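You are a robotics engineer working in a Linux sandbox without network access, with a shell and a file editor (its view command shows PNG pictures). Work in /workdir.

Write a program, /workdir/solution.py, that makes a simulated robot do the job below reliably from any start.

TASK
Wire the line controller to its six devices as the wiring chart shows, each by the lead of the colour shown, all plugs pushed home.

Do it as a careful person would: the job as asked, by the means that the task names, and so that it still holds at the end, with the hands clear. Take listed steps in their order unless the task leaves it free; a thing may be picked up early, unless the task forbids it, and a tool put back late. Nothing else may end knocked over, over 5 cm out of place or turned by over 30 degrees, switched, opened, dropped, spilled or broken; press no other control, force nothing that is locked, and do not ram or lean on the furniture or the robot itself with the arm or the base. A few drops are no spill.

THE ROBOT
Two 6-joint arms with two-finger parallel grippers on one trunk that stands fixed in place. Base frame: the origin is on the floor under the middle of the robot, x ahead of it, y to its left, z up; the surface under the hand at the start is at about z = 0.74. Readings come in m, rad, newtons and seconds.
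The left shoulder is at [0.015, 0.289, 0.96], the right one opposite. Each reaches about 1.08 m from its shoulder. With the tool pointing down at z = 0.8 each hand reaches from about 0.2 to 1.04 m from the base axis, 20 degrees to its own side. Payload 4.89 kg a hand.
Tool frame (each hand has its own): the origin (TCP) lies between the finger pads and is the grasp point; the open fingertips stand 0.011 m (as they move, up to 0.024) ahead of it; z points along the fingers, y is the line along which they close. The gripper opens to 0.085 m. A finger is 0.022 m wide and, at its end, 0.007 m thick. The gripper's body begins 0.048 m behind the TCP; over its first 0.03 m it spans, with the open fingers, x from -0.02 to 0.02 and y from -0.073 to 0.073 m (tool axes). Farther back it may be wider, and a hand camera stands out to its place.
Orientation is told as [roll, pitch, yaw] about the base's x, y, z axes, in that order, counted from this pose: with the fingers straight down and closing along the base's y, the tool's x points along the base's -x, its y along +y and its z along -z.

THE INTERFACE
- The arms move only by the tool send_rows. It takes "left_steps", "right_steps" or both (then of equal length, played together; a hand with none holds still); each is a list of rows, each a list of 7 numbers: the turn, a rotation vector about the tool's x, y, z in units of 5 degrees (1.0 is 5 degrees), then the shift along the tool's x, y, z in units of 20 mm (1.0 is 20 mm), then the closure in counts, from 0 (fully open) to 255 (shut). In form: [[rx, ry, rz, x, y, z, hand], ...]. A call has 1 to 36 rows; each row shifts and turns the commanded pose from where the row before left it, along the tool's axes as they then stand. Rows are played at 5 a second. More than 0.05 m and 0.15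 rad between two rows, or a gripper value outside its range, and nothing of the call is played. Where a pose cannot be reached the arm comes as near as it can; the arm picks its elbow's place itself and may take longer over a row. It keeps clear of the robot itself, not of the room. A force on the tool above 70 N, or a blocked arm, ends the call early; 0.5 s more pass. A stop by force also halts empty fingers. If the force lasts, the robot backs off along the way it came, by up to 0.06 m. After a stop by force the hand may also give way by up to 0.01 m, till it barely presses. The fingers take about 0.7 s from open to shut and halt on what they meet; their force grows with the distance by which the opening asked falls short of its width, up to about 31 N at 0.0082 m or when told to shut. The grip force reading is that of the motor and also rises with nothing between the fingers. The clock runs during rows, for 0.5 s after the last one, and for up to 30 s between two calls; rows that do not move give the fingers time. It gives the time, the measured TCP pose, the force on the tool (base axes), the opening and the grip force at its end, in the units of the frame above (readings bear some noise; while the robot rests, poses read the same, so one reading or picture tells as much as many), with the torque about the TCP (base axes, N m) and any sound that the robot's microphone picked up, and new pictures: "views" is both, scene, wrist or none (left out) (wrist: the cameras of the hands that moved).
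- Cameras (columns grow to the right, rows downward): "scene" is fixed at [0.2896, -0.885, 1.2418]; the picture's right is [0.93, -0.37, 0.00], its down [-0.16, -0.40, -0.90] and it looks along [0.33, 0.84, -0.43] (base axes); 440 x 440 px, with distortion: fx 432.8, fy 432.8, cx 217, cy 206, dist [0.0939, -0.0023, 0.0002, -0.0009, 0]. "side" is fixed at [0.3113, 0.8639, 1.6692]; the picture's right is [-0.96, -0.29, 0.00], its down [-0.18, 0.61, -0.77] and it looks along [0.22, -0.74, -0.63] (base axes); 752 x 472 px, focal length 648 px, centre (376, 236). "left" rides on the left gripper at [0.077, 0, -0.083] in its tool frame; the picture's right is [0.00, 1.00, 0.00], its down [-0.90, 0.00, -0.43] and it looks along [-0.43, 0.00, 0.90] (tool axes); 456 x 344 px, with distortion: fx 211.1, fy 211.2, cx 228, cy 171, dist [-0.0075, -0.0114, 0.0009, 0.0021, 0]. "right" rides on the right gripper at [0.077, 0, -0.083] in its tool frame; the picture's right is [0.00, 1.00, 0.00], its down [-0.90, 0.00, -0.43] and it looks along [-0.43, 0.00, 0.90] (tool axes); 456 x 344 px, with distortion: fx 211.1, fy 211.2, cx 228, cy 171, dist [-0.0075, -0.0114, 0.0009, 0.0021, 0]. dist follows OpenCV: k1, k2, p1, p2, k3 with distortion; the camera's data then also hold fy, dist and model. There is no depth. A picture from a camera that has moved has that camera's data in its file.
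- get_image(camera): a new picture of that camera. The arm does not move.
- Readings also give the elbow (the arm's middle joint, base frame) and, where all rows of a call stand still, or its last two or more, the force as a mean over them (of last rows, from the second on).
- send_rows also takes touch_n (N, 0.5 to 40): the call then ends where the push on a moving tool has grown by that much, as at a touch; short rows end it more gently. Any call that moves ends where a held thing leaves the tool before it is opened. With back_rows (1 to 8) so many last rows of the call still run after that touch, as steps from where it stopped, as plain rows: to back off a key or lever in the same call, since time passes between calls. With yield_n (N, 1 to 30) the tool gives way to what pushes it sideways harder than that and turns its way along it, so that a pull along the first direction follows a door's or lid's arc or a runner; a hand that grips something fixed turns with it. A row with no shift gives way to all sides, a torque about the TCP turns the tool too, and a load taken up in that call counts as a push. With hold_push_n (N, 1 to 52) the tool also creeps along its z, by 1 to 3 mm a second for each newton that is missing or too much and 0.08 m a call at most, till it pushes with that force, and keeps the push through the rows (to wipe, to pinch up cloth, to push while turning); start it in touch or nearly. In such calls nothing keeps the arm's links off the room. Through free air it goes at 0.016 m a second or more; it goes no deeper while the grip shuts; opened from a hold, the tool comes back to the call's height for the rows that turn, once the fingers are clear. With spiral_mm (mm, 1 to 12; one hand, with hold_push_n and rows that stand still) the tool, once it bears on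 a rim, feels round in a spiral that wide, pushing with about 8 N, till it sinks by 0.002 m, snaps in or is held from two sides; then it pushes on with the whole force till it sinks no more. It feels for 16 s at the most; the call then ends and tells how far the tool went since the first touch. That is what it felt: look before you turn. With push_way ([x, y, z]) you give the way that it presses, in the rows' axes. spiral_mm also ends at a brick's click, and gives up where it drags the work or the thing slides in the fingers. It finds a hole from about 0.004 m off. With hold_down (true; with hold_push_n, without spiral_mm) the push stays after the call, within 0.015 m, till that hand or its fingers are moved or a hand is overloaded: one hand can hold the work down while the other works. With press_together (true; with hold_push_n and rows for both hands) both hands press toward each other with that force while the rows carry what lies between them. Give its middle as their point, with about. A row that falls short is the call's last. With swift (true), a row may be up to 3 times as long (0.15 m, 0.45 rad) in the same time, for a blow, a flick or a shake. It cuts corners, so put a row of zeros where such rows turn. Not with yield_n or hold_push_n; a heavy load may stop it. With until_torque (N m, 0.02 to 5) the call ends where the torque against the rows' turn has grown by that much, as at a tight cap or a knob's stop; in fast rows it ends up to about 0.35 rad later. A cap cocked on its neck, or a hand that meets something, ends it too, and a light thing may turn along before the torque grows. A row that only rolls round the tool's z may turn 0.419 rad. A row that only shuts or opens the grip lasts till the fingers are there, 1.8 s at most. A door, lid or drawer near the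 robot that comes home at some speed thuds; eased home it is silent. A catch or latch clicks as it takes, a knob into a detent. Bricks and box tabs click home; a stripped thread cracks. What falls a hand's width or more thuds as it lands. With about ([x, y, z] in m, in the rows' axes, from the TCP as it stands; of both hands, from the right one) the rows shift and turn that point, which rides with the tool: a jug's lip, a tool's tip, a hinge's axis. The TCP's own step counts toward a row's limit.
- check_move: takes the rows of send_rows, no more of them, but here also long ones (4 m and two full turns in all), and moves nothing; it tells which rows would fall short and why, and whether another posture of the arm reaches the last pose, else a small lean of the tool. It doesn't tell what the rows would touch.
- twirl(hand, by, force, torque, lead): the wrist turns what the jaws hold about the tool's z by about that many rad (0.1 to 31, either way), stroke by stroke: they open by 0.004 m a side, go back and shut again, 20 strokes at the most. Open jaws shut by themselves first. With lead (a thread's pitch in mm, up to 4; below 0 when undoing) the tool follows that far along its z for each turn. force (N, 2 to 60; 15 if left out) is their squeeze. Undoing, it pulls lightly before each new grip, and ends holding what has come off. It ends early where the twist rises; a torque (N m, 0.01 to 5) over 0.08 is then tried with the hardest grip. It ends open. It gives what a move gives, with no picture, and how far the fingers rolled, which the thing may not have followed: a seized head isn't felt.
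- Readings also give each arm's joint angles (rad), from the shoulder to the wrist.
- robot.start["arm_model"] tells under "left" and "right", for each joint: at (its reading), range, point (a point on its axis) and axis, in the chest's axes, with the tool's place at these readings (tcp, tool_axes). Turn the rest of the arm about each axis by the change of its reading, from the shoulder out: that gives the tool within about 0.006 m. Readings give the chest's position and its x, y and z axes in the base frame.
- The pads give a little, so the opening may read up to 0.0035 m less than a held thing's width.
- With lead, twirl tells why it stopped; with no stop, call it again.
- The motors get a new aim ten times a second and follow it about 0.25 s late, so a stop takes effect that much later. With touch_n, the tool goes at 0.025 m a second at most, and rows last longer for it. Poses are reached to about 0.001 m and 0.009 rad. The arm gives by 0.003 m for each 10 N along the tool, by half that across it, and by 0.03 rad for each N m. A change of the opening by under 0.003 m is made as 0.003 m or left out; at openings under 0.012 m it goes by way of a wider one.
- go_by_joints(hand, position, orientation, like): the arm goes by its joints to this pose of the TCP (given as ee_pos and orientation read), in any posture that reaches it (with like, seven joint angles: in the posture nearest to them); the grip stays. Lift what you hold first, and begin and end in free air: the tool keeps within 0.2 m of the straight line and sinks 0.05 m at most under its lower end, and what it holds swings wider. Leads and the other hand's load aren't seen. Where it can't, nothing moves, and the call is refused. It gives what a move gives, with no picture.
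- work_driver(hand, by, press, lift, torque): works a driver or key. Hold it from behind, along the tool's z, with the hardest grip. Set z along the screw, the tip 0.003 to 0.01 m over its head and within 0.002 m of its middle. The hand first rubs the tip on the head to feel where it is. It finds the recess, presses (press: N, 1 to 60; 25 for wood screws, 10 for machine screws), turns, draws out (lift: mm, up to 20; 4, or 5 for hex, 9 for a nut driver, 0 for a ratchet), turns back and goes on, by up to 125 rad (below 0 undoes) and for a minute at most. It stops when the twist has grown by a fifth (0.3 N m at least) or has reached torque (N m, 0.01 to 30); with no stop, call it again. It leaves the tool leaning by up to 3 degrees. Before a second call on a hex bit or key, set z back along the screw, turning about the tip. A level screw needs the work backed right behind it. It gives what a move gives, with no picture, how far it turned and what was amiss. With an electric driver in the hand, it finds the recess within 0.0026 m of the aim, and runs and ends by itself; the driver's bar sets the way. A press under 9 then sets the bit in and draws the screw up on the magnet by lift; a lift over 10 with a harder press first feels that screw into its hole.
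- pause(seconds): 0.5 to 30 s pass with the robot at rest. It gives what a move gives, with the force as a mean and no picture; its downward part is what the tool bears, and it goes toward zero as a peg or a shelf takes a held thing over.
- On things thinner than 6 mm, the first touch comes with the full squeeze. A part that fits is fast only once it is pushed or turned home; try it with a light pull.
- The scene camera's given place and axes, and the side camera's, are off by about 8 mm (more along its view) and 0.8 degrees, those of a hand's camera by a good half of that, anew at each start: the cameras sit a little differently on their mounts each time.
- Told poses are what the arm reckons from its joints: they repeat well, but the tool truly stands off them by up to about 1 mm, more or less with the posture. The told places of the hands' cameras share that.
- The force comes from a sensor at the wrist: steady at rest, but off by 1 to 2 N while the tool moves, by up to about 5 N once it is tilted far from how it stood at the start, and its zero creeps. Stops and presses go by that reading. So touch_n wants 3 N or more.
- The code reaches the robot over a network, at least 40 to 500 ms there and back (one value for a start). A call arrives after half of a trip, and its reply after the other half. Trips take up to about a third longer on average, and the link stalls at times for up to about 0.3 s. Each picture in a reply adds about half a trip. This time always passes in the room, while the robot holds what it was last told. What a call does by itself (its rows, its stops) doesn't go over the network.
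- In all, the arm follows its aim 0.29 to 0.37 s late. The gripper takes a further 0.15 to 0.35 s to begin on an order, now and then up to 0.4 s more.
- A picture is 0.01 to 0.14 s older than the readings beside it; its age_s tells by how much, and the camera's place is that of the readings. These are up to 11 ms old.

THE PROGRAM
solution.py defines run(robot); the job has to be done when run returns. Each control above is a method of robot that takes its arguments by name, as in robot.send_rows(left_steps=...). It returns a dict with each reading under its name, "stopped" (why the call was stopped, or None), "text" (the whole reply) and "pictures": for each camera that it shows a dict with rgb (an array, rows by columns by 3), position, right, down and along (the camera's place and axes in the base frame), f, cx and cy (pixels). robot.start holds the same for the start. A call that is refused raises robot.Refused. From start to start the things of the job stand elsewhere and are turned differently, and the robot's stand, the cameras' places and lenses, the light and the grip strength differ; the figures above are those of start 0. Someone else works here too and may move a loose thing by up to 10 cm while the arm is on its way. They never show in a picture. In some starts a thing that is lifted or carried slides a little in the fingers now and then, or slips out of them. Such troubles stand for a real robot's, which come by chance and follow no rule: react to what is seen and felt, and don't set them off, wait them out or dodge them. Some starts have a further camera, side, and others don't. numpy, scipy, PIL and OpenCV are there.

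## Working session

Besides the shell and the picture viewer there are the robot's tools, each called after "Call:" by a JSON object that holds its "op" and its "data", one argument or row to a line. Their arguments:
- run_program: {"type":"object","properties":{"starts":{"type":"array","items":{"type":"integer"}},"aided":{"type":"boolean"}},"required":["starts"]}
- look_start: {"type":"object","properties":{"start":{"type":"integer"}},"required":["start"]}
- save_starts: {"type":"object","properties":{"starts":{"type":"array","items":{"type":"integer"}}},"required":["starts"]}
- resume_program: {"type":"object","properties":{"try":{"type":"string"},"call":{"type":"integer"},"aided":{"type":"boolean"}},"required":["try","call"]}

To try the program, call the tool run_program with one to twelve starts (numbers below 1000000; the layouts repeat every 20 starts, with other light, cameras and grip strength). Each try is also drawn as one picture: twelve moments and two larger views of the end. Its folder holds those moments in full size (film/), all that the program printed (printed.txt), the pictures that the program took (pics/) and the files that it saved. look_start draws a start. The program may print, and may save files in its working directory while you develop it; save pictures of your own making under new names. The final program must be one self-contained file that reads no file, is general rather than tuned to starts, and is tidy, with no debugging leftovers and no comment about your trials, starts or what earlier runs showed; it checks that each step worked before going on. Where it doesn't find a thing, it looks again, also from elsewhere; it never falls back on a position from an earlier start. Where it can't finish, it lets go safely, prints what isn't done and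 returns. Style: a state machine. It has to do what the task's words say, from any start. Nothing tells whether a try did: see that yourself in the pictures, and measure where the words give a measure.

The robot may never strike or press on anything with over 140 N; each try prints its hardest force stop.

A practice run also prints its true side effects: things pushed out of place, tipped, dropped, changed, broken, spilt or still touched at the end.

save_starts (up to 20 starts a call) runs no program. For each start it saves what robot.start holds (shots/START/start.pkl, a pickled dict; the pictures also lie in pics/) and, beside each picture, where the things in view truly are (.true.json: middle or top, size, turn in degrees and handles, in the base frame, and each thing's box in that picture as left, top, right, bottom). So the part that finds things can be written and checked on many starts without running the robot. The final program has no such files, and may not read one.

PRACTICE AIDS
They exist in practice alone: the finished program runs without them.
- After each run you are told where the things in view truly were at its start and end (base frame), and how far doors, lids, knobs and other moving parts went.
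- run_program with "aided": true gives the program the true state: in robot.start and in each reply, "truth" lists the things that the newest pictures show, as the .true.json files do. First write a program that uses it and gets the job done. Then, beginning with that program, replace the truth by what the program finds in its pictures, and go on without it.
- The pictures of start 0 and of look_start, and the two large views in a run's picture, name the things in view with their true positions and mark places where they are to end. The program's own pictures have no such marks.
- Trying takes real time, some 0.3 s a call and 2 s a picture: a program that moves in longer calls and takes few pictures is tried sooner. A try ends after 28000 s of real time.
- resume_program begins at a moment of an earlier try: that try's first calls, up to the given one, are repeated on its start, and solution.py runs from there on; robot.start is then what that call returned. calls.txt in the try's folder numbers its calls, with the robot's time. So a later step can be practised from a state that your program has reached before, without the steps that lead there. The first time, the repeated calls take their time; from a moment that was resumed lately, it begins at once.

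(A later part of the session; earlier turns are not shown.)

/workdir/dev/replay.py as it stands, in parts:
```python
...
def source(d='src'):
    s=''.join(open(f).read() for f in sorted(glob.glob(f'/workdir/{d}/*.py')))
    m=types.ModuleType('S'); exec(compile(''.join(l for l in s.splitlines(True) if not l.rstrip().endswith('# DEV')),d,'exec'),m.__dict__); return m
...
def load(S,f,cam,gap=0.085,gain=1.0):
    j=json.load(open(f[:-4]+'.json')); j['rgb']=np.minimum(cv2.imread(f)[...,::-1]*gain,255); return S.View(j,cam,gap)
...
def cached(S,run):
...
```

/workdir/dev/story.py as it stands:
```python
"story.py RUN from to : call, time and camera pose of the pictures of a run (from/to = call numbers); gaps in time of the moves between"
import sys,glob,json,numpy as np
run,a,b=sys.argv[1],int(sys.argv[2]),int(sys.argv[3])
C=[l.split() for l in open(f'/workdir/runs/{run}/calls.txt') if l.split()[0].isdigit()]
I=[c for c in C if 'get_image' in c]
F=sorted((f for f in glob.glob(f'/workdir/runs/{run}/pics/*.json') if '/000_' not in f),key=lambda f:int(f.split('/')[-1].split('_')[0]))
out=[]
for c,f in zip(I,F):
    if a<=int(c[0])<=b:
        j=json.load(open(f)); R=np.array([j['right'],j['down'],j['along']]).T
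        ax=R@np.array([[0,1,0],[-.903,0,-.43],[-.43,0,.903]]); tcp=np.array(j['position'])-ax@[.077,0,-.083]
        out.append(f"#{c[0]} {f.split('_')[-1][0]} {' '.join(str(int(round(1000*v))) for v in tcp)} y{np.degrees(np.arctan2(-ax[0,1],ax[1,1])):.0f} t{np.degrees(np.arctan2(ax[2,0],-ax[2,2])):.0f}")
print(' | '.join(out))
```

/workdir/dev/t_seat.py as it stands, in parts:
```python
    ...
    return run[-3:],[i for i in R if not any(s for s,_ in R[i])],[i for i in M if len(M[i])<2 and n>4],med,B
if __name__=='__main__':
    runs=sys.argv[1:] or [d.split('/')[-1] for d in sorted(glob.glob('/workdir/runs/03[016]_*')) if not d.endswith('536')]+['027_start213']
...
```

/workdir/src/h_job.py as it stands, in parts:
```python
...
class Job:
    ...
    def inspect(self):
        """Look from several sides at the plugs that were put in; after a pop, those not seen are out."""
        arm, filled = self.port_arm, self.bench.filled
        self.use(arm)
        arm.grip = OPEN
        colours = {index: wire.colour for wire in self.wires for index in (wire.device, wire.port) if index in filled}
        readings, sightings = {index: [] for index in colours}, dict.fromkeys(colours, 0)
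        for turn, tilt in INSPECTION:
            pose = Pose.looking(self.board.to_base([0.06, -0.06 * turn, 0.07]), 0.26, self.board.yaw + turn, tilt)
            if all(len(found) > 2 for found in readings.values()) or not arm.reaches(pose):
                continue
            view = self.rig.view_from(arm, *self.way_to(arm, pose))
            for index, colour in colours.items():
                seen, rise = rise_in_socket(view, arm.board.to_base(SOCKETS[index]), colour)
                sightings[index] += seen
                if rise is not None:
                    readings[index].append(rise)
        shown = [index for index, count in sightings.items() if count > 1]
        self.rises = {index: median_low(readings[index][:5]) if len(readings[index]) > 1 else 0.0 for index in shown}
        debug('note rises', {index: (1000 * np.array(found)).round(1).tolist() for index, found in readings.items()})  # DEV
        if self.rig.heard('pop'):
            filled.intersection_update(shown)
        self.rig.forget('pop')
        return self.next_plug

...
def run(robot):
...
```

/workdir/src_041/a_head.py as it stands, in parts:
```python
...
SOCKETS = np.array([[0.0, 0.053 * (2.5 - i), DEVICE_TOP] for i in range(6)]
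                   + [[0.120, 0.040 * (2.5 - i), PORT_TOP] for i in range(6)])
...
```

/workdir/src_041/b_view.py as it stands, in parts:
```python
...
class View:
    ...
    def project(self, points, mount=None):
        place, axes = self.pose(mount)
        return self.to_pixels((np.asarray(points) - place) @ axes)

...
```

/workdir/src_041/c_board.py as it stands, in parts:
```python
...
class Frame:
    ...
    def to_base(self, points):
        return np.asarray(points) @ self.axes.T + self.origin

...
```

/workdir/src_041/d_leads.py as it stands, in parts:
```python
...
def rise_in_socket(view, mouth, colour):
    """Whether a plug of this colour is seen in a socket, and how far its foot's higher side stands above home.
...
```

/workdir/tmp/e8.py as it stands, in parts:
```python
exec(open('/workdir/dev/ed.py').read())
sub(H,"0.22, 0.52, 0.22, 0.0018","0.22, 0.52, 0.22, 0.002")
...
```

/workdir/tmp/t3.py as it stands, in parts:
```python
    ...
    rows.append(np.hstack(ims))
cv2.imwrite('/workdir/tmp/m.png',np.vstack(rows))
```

```bash
cd /workdir && cat > dev/t_orange.py <<'E'
"t_orange.py RUN.. : heights of the orange plugs from the last pictures, and a sheet of close views of them -> tmp/m.png"
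import sys; sys.path.insert(0,'/workdir/dev')
from replay import *
from multiprocessing import Pool
cv2.setNumThreads(1)
col=dict(zip([2,0,4,1,5,3,6,7,8,9,10,11],['red','white','blue','yellow','purple','orange']*2))
def job(run):
    S=source(); cams,boards,P=cached(S,run); b=boards['right']; n=1
    while P[-n][0]-P[-n-1][0]<=2: n+=1
    V=[load(S,f,cams[h]) for _,h,f in P[-n-3:]][3:]
    M={i:[r*1000 for s,r in (S.rise_in_socket(v,b.to_base(S.SOCKETS[i]),col[i]) for v in V) if r is not None] for i in range(12)}
    med={i:round(float(np.median(m)),1) if m else None for i,m in M.items()}
    v=V[0]; (x0,y0),(x1,y1)=[f(v.project(b.to_base(np.vstack([S.SOCKETS+[0,0,-.01],S.SOCKETS+[0,0,.06]]))),axis=0) for f in (np.min,np.max)]
    im=cv2.resize(v.raw[max(0,int(y0)-8):int(y1)+8,max(0,int(x0)-18):int(x1)+18].astype(np.uint8)[...,::-1],(500,290),interpolation=cv2.INTER_CUBIC)
    cv2.putText(im,run[-3:],(4,18),0,.6,(255,0,255),2)
    return run[-3:],med,[len(M[3]),len(M[11])],im
if __name__=='__main__':
    R=Pool(2).map(job,sys.argv[1:])
    for r,med,n,_ in R: print(r,'orange device/port mm',med[3],med[11],'readings',n,'others',min(v for i,v in med.items() if v is not None and i not in(3,11)),max(v for i,v in med.items() if v is not None and i not in(3,11)))
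    ims=[r[3] for r in R]
    while len(ims)%3: ims.append(ims[0]*0)
    cv2.imwrite('/workdir/tmp/m.png',np.vstack([np.hstack(ims[i:i+3]) for i in range(0,len(ims),3)]))
E
timeout 560 python -u dev/t_orange.py $(ls runs | grep ^041_)
```

```text
707 orange device/port mm 0.9 -0.1 readings [4, 3] others -1.0 0.3
708 orange device/port mm 0.8 0.9 readings [10, 4] others -0.5 1.4
709 orange device/port mm 0.8 0.7 readings [6, 7] others -0.3 1.5
710 orange device/port mm 0.3 -0.2 readings [3, 7] others -0.2 0.4
711 orange device/port mm 0.7 0.7 readings [5, 2] others -0.5 1.1
712 orange device/port mm -0.2 0.8 readings [3, 6] others -0.8 0.4
713 orange device/port mm -0.1 0.8 readings [1, 1] others 0.1 1.9
714 orange device/port mm 0.2 0.5 readings [10, 6] others 0.0 1.7
715 orange device/port mm -0.1 0.2 readings [14, 9] others -0.1 0.5
716 orange device/port mm 0.8 0.7 readings [12, 7] others 0.0 1.1
717 orange device/port mm 1.0 0.5 readings [11, 10] others -1.1 0.9
718 orange device/port mm -0.4 -0.8 readings [12, 12] others -1.6 -0.2
```

View /workdir/tmp/m.png

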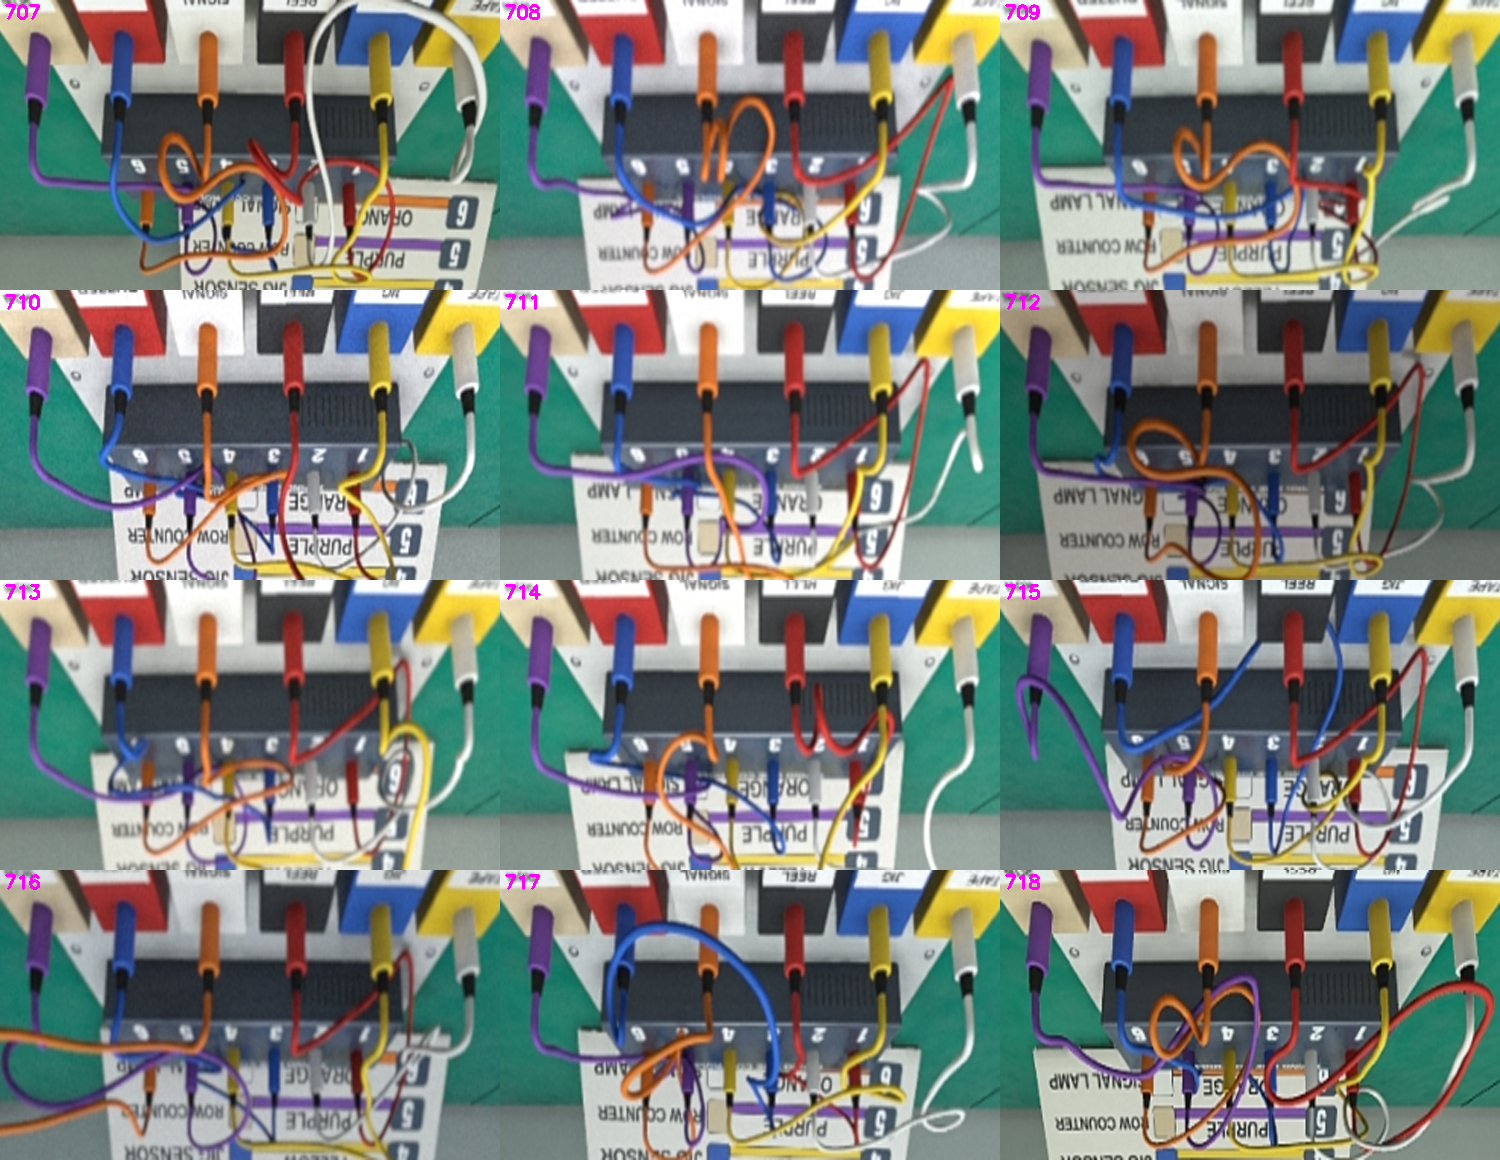

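```bash
cd /workdir; python dev/story.py 041_start713 27 900 | cut -c1-2600; echo; python dev/story.py 041_start717 27 900 | cut -c1-3200; cmp solution.py tmp/final_041.py && cmp solution.py runs/041_start713/solution.py && echo same
```

```text
#27 r 731 -66 1033 y-0 t-49 | #29 l 668 184 985 y0 t9 | #30 r 669 -356 988 y-0 t8 | #32 l 470 184 988 y0 t9 | #33 r 470 -356 987 y-0 t8 | #36 r 533 -263 891 y31 t11 | #38 r 391 -135 886 y32 t0 | #40 r 471 -262 836 y32 t0 | #55 l 544 20 889 y-1 t11 | #57 l 491 202 884 y-0 t0 | #59 l 491 52 833 y-0 t0 | #73 l 528 256 890 y-1 t11 | #75 l 518 406 873 y0 t45 | #77 l 518 255 822 y0 t45 | #87 l 603 -42 853 y-34 t-45 | #104 r 433 -172 890 y30 t12 | #106 r 366 -25 874 y27 t45 | #108 r 434 -158 825 y27 t45 | #116 r 752 -18 870 y90 t-45 | #132 r 421 -532 892 y15 t11 | #134 r 450 -680 874 y14 t45 | #136 r 412 -535 825 y14 t45 | #148 r 605 29 857 y34 t-45 | #164 r 418 124 892 y-20 t12 | #166 r 469 270 875 y-16 t45 | #168 r 427 126 825 y-16 t45 | #176 r 751 -59 870 y90 t-45 | #193 l 380 221 890 y-15 t12 | #195 l 281 82 873 y-37 t45 | #197 l 371 202 822 y-37 t45 | #207 l 602 -147 854 y-35 t-45 | #224 r 433 -278 890 y30 t11 | #226 r 355 -168 886 y32 t-0 | #228 r 435 -295 835 y32 t-0 | #241 r 418 -127 891 y-10 t11 | #243 r 381 -274 875 y-11 t45 | #245 r 409 -127 825 y-11 t45 | #253 r 751 -98 870 y90 t-45 | #269 r 611 -360 892 y25 t12 | #271 r 667 -500 875 y25 t45 | #273 r 603 -364 825 y25 t45 | #283 r 602 -16 855 y17 t-45 | #299 r 435 107 892 y-30 t11 | #301 r 470 242 886 y-17 t0 | #303 r 426 99 836 y-17 t0 | #316 r 414 -6 891 y0 t12 | #318 r 381 151 875 y13 t45 | #320 r 414 6 825 y13 t45 | #328 r 751 -138 869 y90 t-45 | #348 r 564 -86 925 y0 t-54 | #350 r 570 -142 927 y17 t-54 | #352 r 586 -194 926 y34 t-54 | #354 r 569 -30 927 y-17 t-54 | #356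 r 586 22 927 y-34 t-54 | #358 r 597 -86 954 y0 t-40 | #360 r 600 -132 955 y17 t-40 | #362 r 614 -176 955 y34 t-40 | #364 r 600 -39 954 y-17 t-40 | #366 r 613 3 955 y-34 t-40 | #368 r 635 -86 974 y-0 t-26 | #370 r 637 -121 973 y17 t-26 | #372 r 644 -154 974 y34 t-25 | #374 r 637 -51 974 y-17 t-26 | #376 r 644 -18 974 y-34 t-26 | #385 r 400 -90 889 y20 t11 | #387 r 320 49 874 y32 t45 | #389 r 402 -77 825 y33 t45 | #399 r 752 -139 870 y90 t-45 | #416 l 686 221 888 y28 t11 | #418 l 609 347 873 y28 t45 | #420 l 678 215 822 y28 t45 | #430 l 598 -209 852 y-17 t-45 | #447 r 433 -331 890 y30 t11 | #449 r 486 -482 874 y10 t45 | #451 r 459 -333 825 y10 t45 | #459 r 752 -178 870 y90 t-45 | #475 r 635 -325 890 y-6 t11 | #477 r 444 -362 875 y-76 t45 | #479 r 589 -326 825 y-76 t45 | #490 r 601 -123 856 y17 t-45 | #506 r 435 2 891 y-30 t12 | #508 r 345 -139 875 y-38 t45 | #510 r 438 -20 825 y-39 t45 | #520 r 752 -218 870 y90 t-45 | #536 r 564 -86 926 y-0 t-54 | #538 r 569 -141 926 y17 t-55 | #540 r 587 -193 927 y34 t-55 | #542 r 570 -31 927 y-17

#27 r 827 -13 1032 y-0 t-49 | #29 l 767 235 984 y-0 t9 | #30 r 765 -303 987 y-0 t9 | #32 l 567 237 985 y-0 t9 | #33 r 567 -303 986 y-0 t9 | #36 l 636 67 889 y4 t11 | #38 l 579 213 884 y3 t-0 | #40 l 586 64 834 y3 t-0 | #54 l 838 271 889 y-6 t11 | #56 l 801 427 884 y-6 t-0 | #58 l 785 277 833 y-6 t-0 | #73 r 495 -85 891 y-105 t11 | #75 r 351 -42 873 y-103 t45 | #77 r 498 -75 824 y-103 t45 | #90 r 700 -25 855 y34 t-45 | #110 r 531 107 890 y-30 t11 | #112 r 487 -33 874 y-19 t45 | #114 r 537 108 823 y-19 t45 | #122 r 848 36 870 y90 t-45 | #138 r 787 -285 889 y-6 t11 | #140 r 767 -314 824 y-4 t45 | #150 r 702 82 855 y34 t-45 | #166 r 515 178 890 y-20 t11 | #168 r 539 26 873 y-4 t45 | #170 r 549 176 824 y-4 t45 | #178 r 848 -4 869 y90 t-45 | #195 l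 500 260 889 y15 t12 | #197 l 481 393 873 y5 t45 | #199 l 493 244 822 y5 t45 | #209 l 703 -97 853 y-35 t-45 | #226 r 554 -260 890 y40 t11 | #228 r 449 -166 885 y46 t-0 | #230 r 558 -268 835 y46 t-0 | #243 r 511 -112 890 y-0 t12 | #245 r 502 -263 873 y-1 t45 | #247 r 505 -113 824 y-1 t45 | #255 r 849 -45 868 y90 t-45 | #271 r 817 -421 889 y-14 t11 | #273 r 723 -552 885 y-16 t0 | #275 r 765 -408 835 y-16 t0 | #289 r 428 -66 890 y-90 t12 | #291 r 580 -53 873 y-89 t45 | #293 r 430 -56 824 y-89 t45 | #306 r 698 37 855 y17 t-45 | #322 r 515 124 890 y-20 t11 | #324 r 541 -16 874 y-6 t45 | #326 r 557 134 824 y-6 t45 | #336 r 848 -85 869 y90 t-45 | #353 l 640 175 889 y13 t12 | #355 l 599 351 872 y11 t45 | #357 l 627 204 823 y11 t45 | #367 l 699 -158 853 y-17 t-45 | #384 r 532 -281 890 y30 t12 | #386 r 598 -276 889 y17 t12 | #388 r 631 -424 873 y16 t45 | #390 r 590 -280 824 y16 t45 | #398 r 847 -126 868 y90 t-45 | #410 r 848 -126 867 y90 t-45 | #418 r 510 -166 890 y-0 t12 | #420 r 469 -324 874 y-13 t45 | #422 r 503 -177 823 y-13 t45 | #432 r 847 -126 870 y90 t-45 | #448 r 610 -131 891 y-4 t12 | #450 r 548 -277 885 y-3 t0 | #452 r 556 -128 834 y-3 t0 | #466 r 508 -86 891 y-90 t11 | #468 r 375 -116 874 y-74 t45 | #470 r 519 -77 823 y-74 t45 | #481 r 697 -69 855 y17 t-45 | #493 r 696 -69 853 y17 t-45 | #502 r 427 -86 890 y-90 t11 | #504 r 321 -141 874 y-61 t45 | #506 r 451 -68 823 y-61 t45 | #514 r 457 -76 890 y-61 t11 | #516 r 324 -127 886 y-48 t0 | #518 r 435 -28 834 y-48 t0 | #532 r 494 -61 890 y105 t11 | #534 r 388 -205 886 y-52 t-0 | #536 r 506 -111 834 y-52 t-0 | #551 l 569 -8 890 y-90 t11 | #553 l 444 -26 884 y-61 t0 | #555 l 575 47 833 y-61 t-0 | #569 l 449 -7 889 y-90 t11 | #571 l 342 -65 873 y-61 t45 | #573 l 473 7 822 y-61 t45 | #583 l 699 -53 853 y-17 t-45 | #600 r 530 -174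 889 y30 t11 | #602 r 512 -108 890 y18 t11 | #604 r 451 31 874 y20 t45 | #606 r 503 -110 823 y20 t45 | #614 r 847 -165 869 y90 t-45 | #630 r 661 -33 926 y0 t-54 | #632 r 666 -89 926 y17 t-54 | #634 r 682 -141 925 y34 t-54 | #636 r 666 22 926 y-17 t-54 | #638 r 683 75 926 y-35 t-54 | #640 r 693 -33 953 y-0 t-40 | #642 r 697 -79 954 y17 t-40 | #644 r 709 -123 953 y34 t-40 | #646 r 697 13 954 y-17 t-40 | #648 r 709 57 954 y-34 t-40 | #650 r 731 -33 972 y-0 t-26 | #652 r 734 -68 972 y17 t-26 | #654 r 741 -101 973 y34 t-25 | #656 r 733 1 972 y-17 t-25 | #658 r 741 35 972 y-34 t-26
same
```

View /workdir/runs/041_start713/film.png

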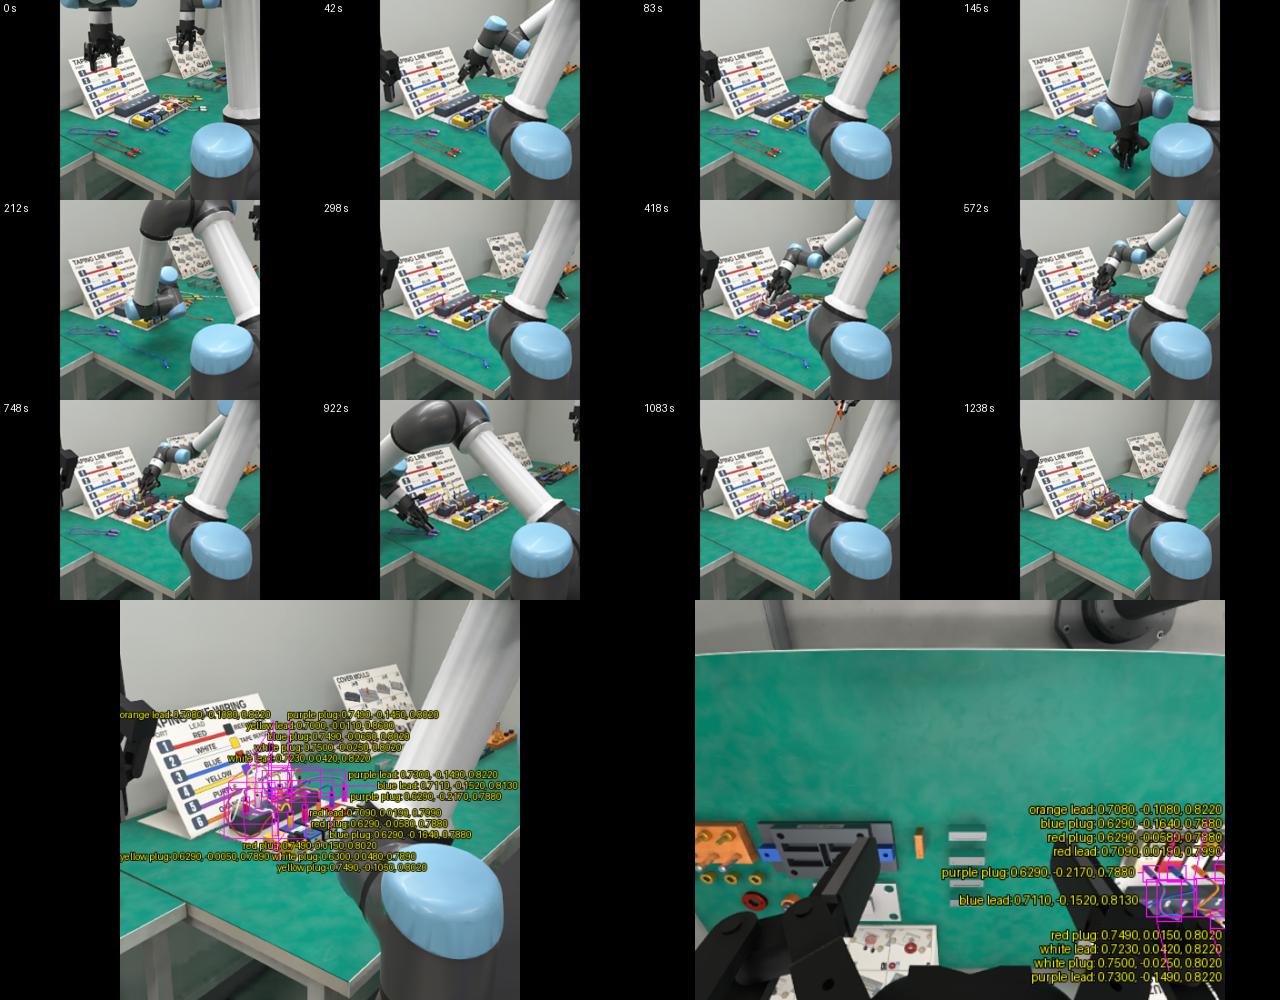

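```bash
cd /workdir && python - <<'E'
C=[l.split() for l in open('/workdir/runs/041_start713/calls.txt')]
def show(a,b):
    o=[]
    for p,c in zip(C[a-1:b],C[a:b]): o.append(f"{c[0]}{'i' if 'image' in c[-1] else ''}:{float(c[1])-float(p[1]):.1f}")
    print(' '.join(o))
show(244,270); show(318,350); show(375,417)
E
python dev/pic.py 3 1.0 041_start713:328,348f,354f,385,399,536f; ls runs/041_start713/film
```

```text
245i:0.2 246:1.4 247:5.1 248:1.0 249:2.1 250:1.5 251:6.4 252:1.7 253i:0.2 254:1.5 255:3.2 256:5.5 257:2.5 258:1.4 259:3.9 260:1.2 261:2.0 262:1.1 263:2.1 264:3.8 265:1.1 266:2.3 267:2.4 268:4.1 269i:0.2 270:2.4
319:2.3 320i:0.2 321:1.4 322:5.1 323:1.0 324:2.1 325:1.4 326:5.9 327:1.7 328i:0.1 329:1.6 330:3.2 331:5.5 332:2.4 333:1.5 334:3.9 335:1.0 336:2.1 337:1.1 338:2.4 339:2.8 340:2.4 341:5.9 342:4.9 343:4.6 344:1.0 345:1.9 346:1.5 347:4.6 348i:0.2 349:2.0 350i:0.2
376i:0.1 377:5.7 378:3.6 379:2.3 380:3.9 381:1.0 382:2.5 383:2.5 384:3.6 385i:0.2 386:2.4 387i:0.2 388:2.3 389i:0.2 390:1.4 391:5.1 392:1.1 393:2.1 394:3.6 395:1.5 396:1.5 397:5.6 398:1.9 399i:0.2 400:1.6 401:3.1 402:5.5 403:2.4 404:1.5 405:3.9 406:1.0 407:2.1 408:1.1 409:2.0 410:3.9 411:1.1 412:2.2 413:2.5 414:3.7 415:4.0 416i:0.2 417:2.4
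00_0s.png
01_42s.png
02_83s.png
03_145s.png
04_212s.png
05_298s.png
06_418s.png
07_572s.png
08_748s.png
09_922s.png
10_1083s.png
11_1238s.png
```

View /workdir/tmp/m.png

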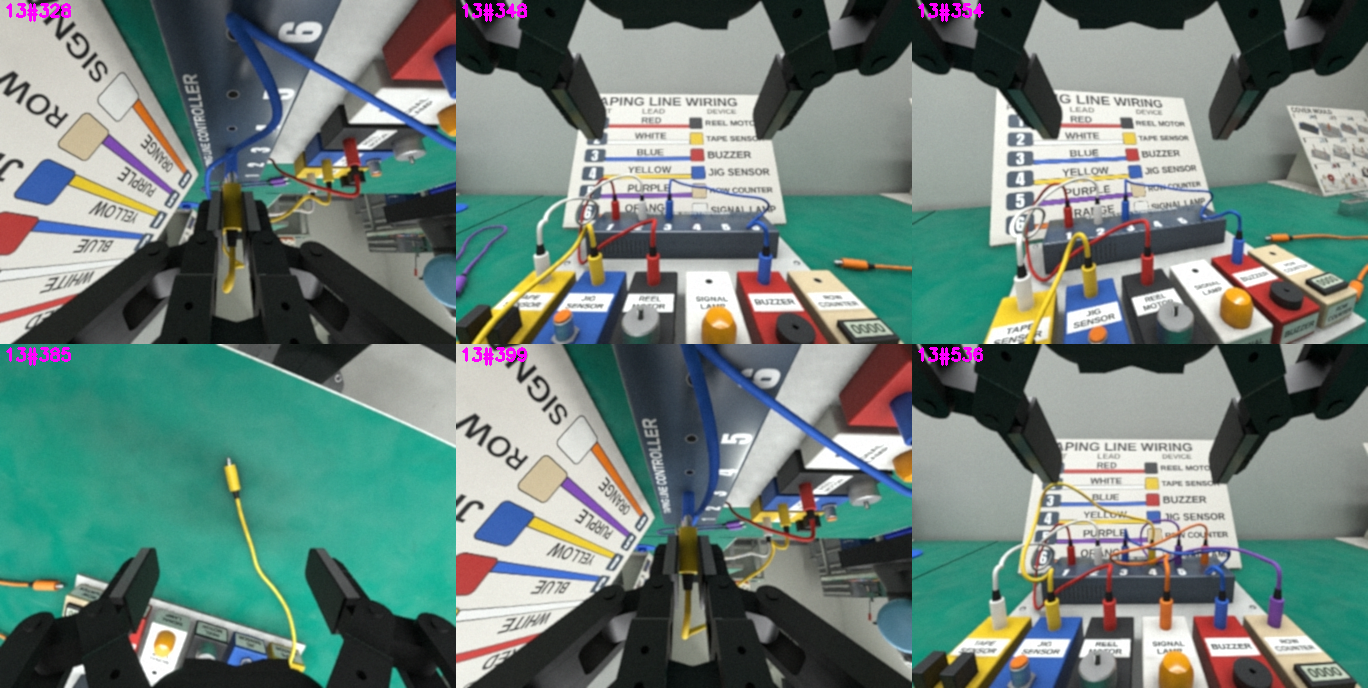

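```bash
cd /workdir; cmp solution.py tmp/final_041.py
```

```text
(no output)
```

Call:
{"op": "run_program", "data": {
  "starts": [719,720,721,722,723,724,725,726],
  "aided": false
}}

```text
start 719: the program ran to its end; ended at 1272 s after 557 calls; force stops 0; side effects: none; picture: runs/042_start719/film.png
truly, at the start (base frame, m): red lead middle [0.69, 0.327, 0.743]; red plug middle [0.61, 0.41, 0.746], turned -128.0 degrees; red plug middle [0.591, 0.385, 0.746], turned -128.0 degrees; white lead middle [0.525, -0.154, 0.743]; white plug middle [0.441, -0.084, 0.746], turned -82.0 degrees; white plug middle [0.445, -0.116, 0.746], turned -82.0 degrees; blue lead middle [0.538, 0.198, 0.755]; blue plug middle [0.427, 0.202, 0.746], turned -85.0 degrees; blue plug middle [0.429, 0.171, 0.746], turned -85.0 degrees; yellow lead middle [0.597, -0.337, 0.743]; yellow plug middle [0.503, -0.271, 0.746], turned -118.0 degrees; yellow plug middle [0.489, -0.299, 0.746], turned -118.0 degrees; purple lead middle [0.554, 0.253, 0.748]; purple plug middle [0.452, 0.294, 0.746], turned -114.0 degrees; purple plug middle [0.439, 0.265, 0.746], turned -114.0 degrees; orange lead middle [0.693, -0.161, 0.743]
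truly, at the end (base frame, m): red lead middle [0.657, 0.169, 0.8]; red plug middle [0.579, 0.092, 0.788], turned -128.0 degrees; red plug middle [0.699, 0.165, 0.802], turned -11.0 degrees; white lead middle [0.598, 0.138, 0.816]; white plug middle [0.699, 0.125, 0.802], turned 173.0 degrees; white plug middle [0.579, 0.198, 0.788], turned -65.0 degrees; blue lead middle [0.695, 0.026, 0.818]; blue plug middle [0.699, 0.085, 0.802], turned -154.0 degrees; blue plug middle [0.579, -0.014, 0.788], turned -8.0 degrees; yellow lead middle [0.674, 0.135, 0.838]; yellow plug middle [0.699, 0.045, 0.802], turned -78.0 degrees; yellow plug middle [0.579, 0.144, 0.788], turned -82.0 degrees; purple lead middle [0.63, 0.018, 0.821]; purple plug middle [0.699, 0.005, 0.802], turned -8.0 degrees; purple plug middle [0.58, -0.067, 0.789], turned -8.0 degrees; orange lead middle [0.666, 0.048, 0.843]
chart: port 1 red to device 3, port 2 white to device 1, port 3 blue to device 5, port 4 yellow to device 2, port 5 purple to device 6, port 6 orange to device 4
12 of 12 plugs have snapped home and are seen in their sockets

start 720: the program ran to its end; ended at 1217 s after 579 calls; force stops 0; side effects: none; picture: runs/042_start720/film.png
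truly, at the start (base frame, m): red lead middle [0.868, 0.185, 0.743]; red plug middle [0.759, 0.222, 0.746], turned -101.0 degrees; red plug middle [0.753, 0.191, 0.746], turned -101.0 degrees; white lead middle [0.793, -0.413, 0.743]; white plug middle [0.681, -0.404, 0.746], turned -89.0 degrees; white plug middle [0.68, -0.423, 0.746], turned -92.0 degrees; blue lead middle [0.623, -0.052, 0.767]; blue plug middle [0.515, -0.037, 0.746], turned -88.0 degrees; blue plug middle [0.516, -0.068, 0.746], turned -88.0 degrees; yellow lead middle [0.621, -0.422, 0.743]; yellow plug middle [0.519, -0.37, 0.746], turned -84.0 degrees; yellow plug middle [0.522, -0.402, 0.746], turned -84.0 degrees; purple lead middle [0.799, 0.102, 0.743]; purple plug middle [0.691, 0.139, 0.746], turned -101.0 degrees; purple plug middle [0.685, 0.107, 0.746], turned -101.0 degrees; orange lead middle [0.716, -0.364, 0.743]
truly, at the end (base frame, m): red lead middle [0.795, -0.076, 0.812]; red plug middle [0.68, -0.108, 0.788], turned -48.0 degrees; red plug middle [0.799, -0.034, 0.802], turned -168.0 degrees; white lead middle [0.782, -0.032, 0.825]; white plug middle [0.68, -0.002, 0.789], turned -66.0 degrees; white plug middle [0.799, -0.074, 0.802], turned 174.0 degrees; blue lead middle [0.795, -0.178, 0.813]; blue plug middle [0.679, -0.214, 0.788], turned 115.0 degrees; blue plug middle [0.799, -0.115, 0.802], turned 50.0 degrees; yellow lead middle [0.721, -0.077, 0.817]; yellow plug middle [0.8, -0.154, 0.802], turned -144.0 degrees; yellow plug middle [0.68, -0.055, 0.789], turned -82.0 degrees; purple lead middle [0.784, -0.209, 0.819]; purple plug middle [0.679, -0.267, 0.788], turned -47.0 degrees; purple plug middle [0.799, -0.195, 0.802], turned 160.0 degrees; orange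 lead middle [0.758, -0.155, 0.841]
chart: port 1 red to device 3, port 2 white to device 1, port 3 blue to device 5, port 4 yellow to device 2, port 5 purple to device 6, port 6 orange to device 4
12 of 12 plugs have snapped home and are seen in their sockets

start 721: the program ran to its end; ended at 1095 s after 477 calls; force stops 0; side effects: none; picture: runs/042_start721/film.png
truly, at the start (base frame, m): red lead middle [0.602, 0.253, 0.743]; red plug middle [0.499, 0.247, 0.746], turned -103.0 degrees; red plug middle [0.492, 0.216, 0.746], turned -103.0 degrees; white lead middle [0.66, -0.179, 0.743]; white plug middle [0.547, -0.162, 0.746], turned -90.0 degrees; white plug middle [0.546, -0.194, 0.746], turned -90.0 degrees; blue lead middle [0.747, 0.218, 0.743]; blue plug middle [0.634, 0.237, 0.746], turned -92.0 degrees; blue plug middle [0.633, 0.206, 0.746], turned -92.0 degrees; yellow lead middle [0.846, -0.413, 0.743]; yellow plug middle [0.734, -0.39, 0.746], turned -94.0 degrees; yellow plug middle [0.732, -0.422, 0.746], turned -94.0 degrees; purple lead middle [0.83, 0.272, 0.743]; purple plug middle [0.734, 0.304, 0.746], turned -124.0 degrees; purple plug middle [0.716, 0.277, 0.746], turned -124.0 degrees; orange lead middle [0.612, -0.162, 0.746]
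truly, at the end (base frame, m): red lead middle [0.761, 0.065, 0.814]; red plug middle [0.679, 0.042, 0.788], turned -124.0 degrees; red plug middle [0.799, 0.116, 0.802], turned 155.0 degrees; white lead middle [0.794, 0.114, 0.851]; white plug middle [0.679, 0.148, 0.788], turned -115.0 degrees; white plug middle [0.799, 0.075, 0.802], turned 27.0 degrees; blue lead middle [0.774, 0.02, 0.822]; blue plug middle [0.679, -0.064, 0.788], turned -123.0 degrees; blue plug middle [0.799, 0.036, 0.803], turned 26.0 degrees; yellow lead middle [0.77, 0.085, 0.841]; yellow plug middle [0.679, 0.095, 0.788], turned -82.0 degrees; yellow plug middle [0.799, -0.004, 0.802], turned 136.0 degrees; purple lead middle [0.754, -0.103, 0.797]; purple plug middle [0.799, -0.045, 0.802], turned -169.0 degrees; purple plug middle [0.679, -0.117, 0.788], turned -112.0 degrees; orange lead middle [0.737, -0.084, 0.84]
chart: port 1 red to device 3, port 2 white to device 1, port 3 blue to device 5, port 4 yellow to device 2, port 5 purple to device 6, port 6 orange to device 4
12 of 12 plugs have snapped home and are seen in their sockets

start 722: the program ran to its end; ended at 1222 s after 500 calls; force stops 0; side effects: none; picture: runs/042_start722/film.png
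truly, at the start (base frame, m): red lead middle [0.528, 0.233, 0.743]; red plug middle [0.416, 0.207, 0.746], turned -69.0 degrees; red plug middle [0.428, 0.177, 0.746], turned -69.0 degrees; white lead middle [0.531, -0.234, 0.764]; white plug middle [0.424, -0.239, 0.746], turned -82.0 degrees; white plug middle [0.429, -0.271, 0.746], turned -82.0 degrees; blue lead middle [0.545, 0.044, 0.775]; blue plug middle [0.445, 0.074, 0.746], turned -95.0 degrees; blue plug middle [0.443, 0.043, 0.746], turned -95.0 degrees; yellow lead middle [0.726, -0.404, 0.743]; yellow plug middle [0.616, -0.436, 0.746], turned -66.0 degrees; yellow plug middle [0.629, -0.465, 0.746], turned -66.0 degrees; purple lead middle [0.622, 0.122, 0.743]; purple plug middle [0.512, 0.154, 0.746], turned -99.0 degrees; purple plug middle [0.508, 0.123, 0.746], turned -99.0 degrees; orange lead middle [0.694, -0.293, 0.743]
truly, at the end (base frame, m): red lead middle [0.636, 0.035, 0.829]; red plug middle [0.699, 0.015, 0.802], turned 155.0 degrees; red plug middle [0.579, -0.058, 0.788], turned -132.0 degrees; white lead middle [0.661, 0.051, 0.827]; white plug middle [0.699, -0.025, 0.802], turned -79.0 degrees; white plug middle [0.579, 0.047, 0.788], turned -101.0 degrees; blue lead middle [0.681, -0.13, 0.809]; blue plug middle [0.579, -0.164, 0.788], turned -94.0 degrees; blue plug middle [0.699, -0.065, 0.802], turned 65.0 degrees; yellow lead middle [0.668, -0.012, 0.845]; yellow plug middle [0.699, -0.104, 0.802], turned -33.0 degrees; yellow plug middle [0.579, -0.005, 0.788], turned -63.0 degrees; purple lead middle [0.678, -0.164, 0.813]; purple plug middle [0.579, -0.217, 0.788], turned -116.0 degrees; purple plug middle [0.699, -0.145, 0.802], turned 83.0 degrees; orange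 lead middle [0.662, -0.105, 0.844]
chart: port 1 red to device 3, port 2 white to device 1, port 3 blue to device 5, port 4 yellow to device 2, port 5 purple to device 6, port 6 orange to device 4
12 of 12 plugs have snapped home and are seen in their sockets

start 723: the program ran to its end; ended at 1293 s after 672 calls; force stops 2, the hardest at 70 N; side effects: none; picture: runs/042_start723/film.png
truly, at the start (base frame, m): red lead middle [0.659, 0.11, 0.743]; red plug middle [0.545, 0.116, 0.746], turned -85.0 degrees; red plug middle [0.548, 0.084, 0.746], turned -85.0 degrees; white lead middle [0.587, -0.321, 0.746]; white plug middle [0.491, -0.261, 0.746], turned -84.0 degrees; white plug middle [0.495, -0.293, 0.746], turned -84.0 degrees; blue lead middle [0.617, 0.039, 0.743]; blue plug middle [0.532, 0.023, 0.746], turned -117.0 degrees; blue plug middle [0.518, -0.005, 0.746], turned -117.0 degrees; yellow lead middle [0.766, -0.476, 0.743]; yellow plug middle [0.652, -0.462, 0.746], turned -89.0 degrees; yellow plug middle [0.653, -0.494, 0.746], turned -89.0 degrees; purple lead middle [0.716, 0.209, 0.743]; purple plug middle [0.602, 0.195, 0.746], turned -75.0 degrees; purple plug middle [0.61, 0.164, 0.746], turned -75.0 degrees; orange lead middle [0.695, -0.336, 0.743]
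truly, at the end (base frame, m): red lead middle [0.779, -0.054, 0.812]; red plug middle [0.679, -0.108, 0.788], turned -121.0 degrees; red plug middle [0.799, -0.035, 0.802], turned 81.0 degrees; white lead middle [0.708, -0.055, 0.807]; white plug middle [0.679, -0.002, 0.788], turned -100.0 degrees; white plug middle [0.799, -0.075, 0.802], turned -173.0 degrees; blue lead middle [0.73, -0.154, 0.806]; blue plug middle [0.679, -0.214, 0.788], turned -108.0 degrees; blue plug middle [0.8, -0.115, 0.802], turned 172.0 degrees; yellow lead middle [0.711, -0.071, 0.824]; yellow plug middle [0.679, -0.055, 0.788], turned -76.0 degrees; yellow plug middle [0.799, -0.155, 0.802], turned 159.0 degrees; purple lead middle [0.749, -0.221, 0.822]; purple plug middle [0.799, -0.195, 0.802], turned -178.0 degrees; purple plug middle [0.679, -0.267, 0.788], turned -114.0 degrees; orange lead middle [0.661, -0.242, 0.76]
chart: port 1 red to device 3, port 2 white to device 1, port 3 blue to device 5, port 4 yellow to device 2, port 5 purple to device 6, port 6 orange to device 4
mishap: stopped in row 2 (right hand): the force on the tool passed its limit at 70 N (the readings are from after the stop); the commanded pose is now the measured one
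mishap: stopped in row 2 (right hand): the force on the tool passed its limit at 70 N (the readings are from after the stop); the commanded pose is now the measured one
not done: the orange lead is not in its device
not done: the orange lead is not in its port
10 of 12 plugs have snapped home and are seen in their sockets

start 724: the program ran to its end; ended at 2022 s after 861 calls; force stops 0; side effects: none; picture: runs/042_start724/film.png
truly, at the start (base frame, m): red lead middle [0.551, 0.165, 0.743]; red plug middle [0.46, 0.157, 0.746], turned -118.0 degrees; red plug middle [0.445, 0.129, 0.746], turned -118.0 degrees; white lead middle [0.758, -0.324, 0.743]; white plug middle [0.644, -0.331, 0.746], turned -79.0 degrees; white plug middle [0.65, -0.363, 0.746], turned -79.0 degrees; blue lead middle [0.57, 0.074, 0.766]; blue plug middle [0.473, 0.026, 0.746], turned -51.0 degrees; blue plug middle [0.493, 0.001, 0.746], turned -51.0 degrees; yellow lead middle [0.788, -0.422, 0.743]; yellow plug middle [0.677, -0.398, 0.746], turned -94.0 degrees; yellow plug middle [0.674, -0.43, 0.746], turned -94.0 degrees; purple lead middle [0.643, 0.114, 0.743]; purple plug middle [0.53, 0.133, 0.746], turned -92.0 degrees; purple plug middle [0.529, 0.102, 0.746], turned -92.0 degrees; orange lead middle [0.568, -0.283, 0.744]
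truly, at the end (base frame, m): red lead middle [0.665, 0.016, 0.816]; red plug middle [0.749, 0.015, 0.802], turned 30.0 degrees; red plug middle [0.629, -0.058, 0.788], turned 154.0 degrees; white lead middle [0.702, 0.049, 0.809]; white plug middle [0.749, -0.025, 0.802], turned 156.0 degrees; white plug middle [0.629, 0.047, 0.788], turned 28.0 degrees; blue lead middle [0.735, -0.139, 0.814]; blue plug middle [0.629, -0.164, 0.788], turned -43.0 degrees; blue plug middle [0.749, -0.065, 0.802], turned 66.0 degrees; yellow lead middle [0.723, -0.013, 0.839]; yellow plug middle [0.749, -0.105, 0.802], turned -37.0 degrees; yellow plug middle [0.629, -0.005, 0.788], turned -63.0 degrees; purple lead middle [0.736, -0.155, 0.816]; purple plug middle [0.749, -0.145, 0.802], turned -24.0 degrees; purple plug middle [0.629, -0.217, 0.788], turned -67.0 degrees; orange lead middle [0.716, -0.107, 0.844]
chart: port 1 red to device 3, port 2 white to device 1, port 3 blue to device 5, port 4 yellow to device 2, port 5 purple to device 6, port 6 orange to device 4
12 of 12 plugs have snapped home and are seen in their sockets

start 725: the program ran to its end; ended at 1254 s after 567 calls; force stops 0; side effects: none; picture: runs/042_start725/film.png
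truly, at the start (base frame, m): red lead middle [0.799, 0.311, 0.743]; red plug middle [0.696, 0.259, 0.746], turned -55.0 degrees; red plug middle [0.715, 0.233, 0.746], turned -55.0 degrees; white lead middle [0.638, -0.281, 0.743]; white plug middle [0.523, -0.29, 0.746], turned -57.0 degrees; white plug middle [0.54, -0.317, 0.746], turned -57.0 degrees; blue lead middle [0.6, 0.064, 0.765]; blue plug middle [0.5, 0.019, 0.746], turned -54.0 degrees; blue plug middle [0.519, -0.007, 0.746], turned -54.0 degrees; yellow lead middle [0.657, -0.373, 0.743]; yellow plug middle [0.546, -0.403, 0.746], turned -67.0 degrees; yellow plug middle [0.559, -0.432, 0.746], turned -67.0 degrees; purple lead middle [0.701, 0.106, 0.743]; purple plug middle [0.6, 0.144, 0.746], turned -116.0 degrees; purple plug middle [0.586, 0.115, 0.746], turned -116.0 degrees; orange lead middle [0.584, -0.203, 0.746]
truly, at the end (base frame, m): red lead middle [0.78, -0.005, 0.813]; red plug middle [0.679, -0.058, 0.788], turned -120.0 degrees; red plug middle [0.799, 0.015, 0.802], turned 84.0 degrees; white lead middle [0.774, 0.039, 0.799]; white plug middle [0.799, -0.025, 0.802], turned -100.0 degrees; white plug middle [0.679, 0.047, 0.788], turned -81.0 degrees; blue lead middle [0.739, -0.073, 0.798]; blue plug middle [0.679, -0.164, 0.788], turned 4.0 degrees; blue plug middle [0.799, -0.065, 0.802], turned 66.0 degrees; yellow lead middle [0.775, -0.017, 0.83]; yellow plug middle [0.799, -0.105, 0.802], turned -79.0 degrees; yellow plug middle [0.679, -0.005, 0.788], turned -77.0 degrees; purple lead middle [0.778, -0.177, 0.811]; purple plug middle [0.679, -0.217, 0.788], turned -98.0 degrees; purple plug middle [0.799, -0.145, 0.802], turned 120.0 degrees; orange lead middle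 [0.696, -0.176, 0.811]
chart: port 1 red to device 3, port 2 white to device 1, port 3 blue to device 5, port 4 yellow to device 2, port 5 purple to device 6, port 6 orange to device 4
12 of 12 plugs have snapped home and are seen in their sockets

start 726: the program ran to its end; ended at 1098 s after 497 calls; force stops 0; side effects: none; picture: runs/042_start726/film.png
truly, at the start (base frame, m): red lead middle [0.525, 0.247, 0.743]; red plug middle [0.412, 0.269, 0.746], turned -93.0 degrees; red plug middle [0.411, 0.237, 0.746], turned -92.0 degrees; white lead middle [0.532, -0.172, 0.743]; white plug middle [0.416, -0.183, 0.746], turned -57.0 degrees; white plug middle [0.433, -0.21, 0.746], turned -57.0 degrees; blue lead middle [0.563, 0.196, 0.745]; blue plug middle [0.455, 0.187, 0.746], turned 96.0 degrees; blue plug middle [0.452, 0.159, 0.746], turned 116.0 degrees; yellow lead middle [0.583, -0.339, 0.743]; yellow plug middle [0.474, -0.305, 0.746], turned -99.0 degrees; yellow plug middle [0.469, -0.336, 0.746], turned -99.0 degrees; purple lead middle [0.589, 0.343, 0.743]; purple plug middle [0.476, 0.326, 0.746], turned -74.0 degrees; purple plug middle [0.484, 0.296, 0.746], turned -74.0 degrees; orange lead middle [0.744, -0.197, 0.743]
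truly, at the end (base frame, m): red lead middle [0.623, 0.125, 0.866]; red plug middle [0.699, 0.115, 0.802], turned 156.0 degrees; red plug middle [0.579, 0.042, 0.788], turned -131.0 degrees; white lead middle [0.678, 0.141, 0.803]; white plug middle [0.699, 0.075, 0.802], turned -99.0 degrees; white plug middle [0.58, 0.148, 0.788], turned -82.0 degrees; blue lead middle [0.632, 0.034, 0.805]; blue plug middle [0.699, 0.035, 0.802], turned -98.0 degrees; blue plug middle [0.58, -0.064, 0.788], turned -171.0 degrees; yellow lead middle [0.672, 0.088, 0.841]; yellow plug middle [0.699, -0.005, 0.802], turned -80.0 degrees; yellow plug middle [0.579, 0.094, 0.788], turned -62.0 degrees; purple lead middle [0.67, -0.102, 0.801]; purple plug middle [0.579, -0.117, 0.788], turned -97.0 degrees; purple plug middle [0.699, -0.045, 0.802], turned 138.0 degrees; orange lead middle [0.628, -0.017, 0.83]
chart: port 1 red to device 3, port 2 white to device 1, port 3 blue to device 5, port 4 yellow to device 2, port 5 purple to device 6, port 6 orange to device 4
12 of 12 plugs have snapped home and are seen in their sockets
```

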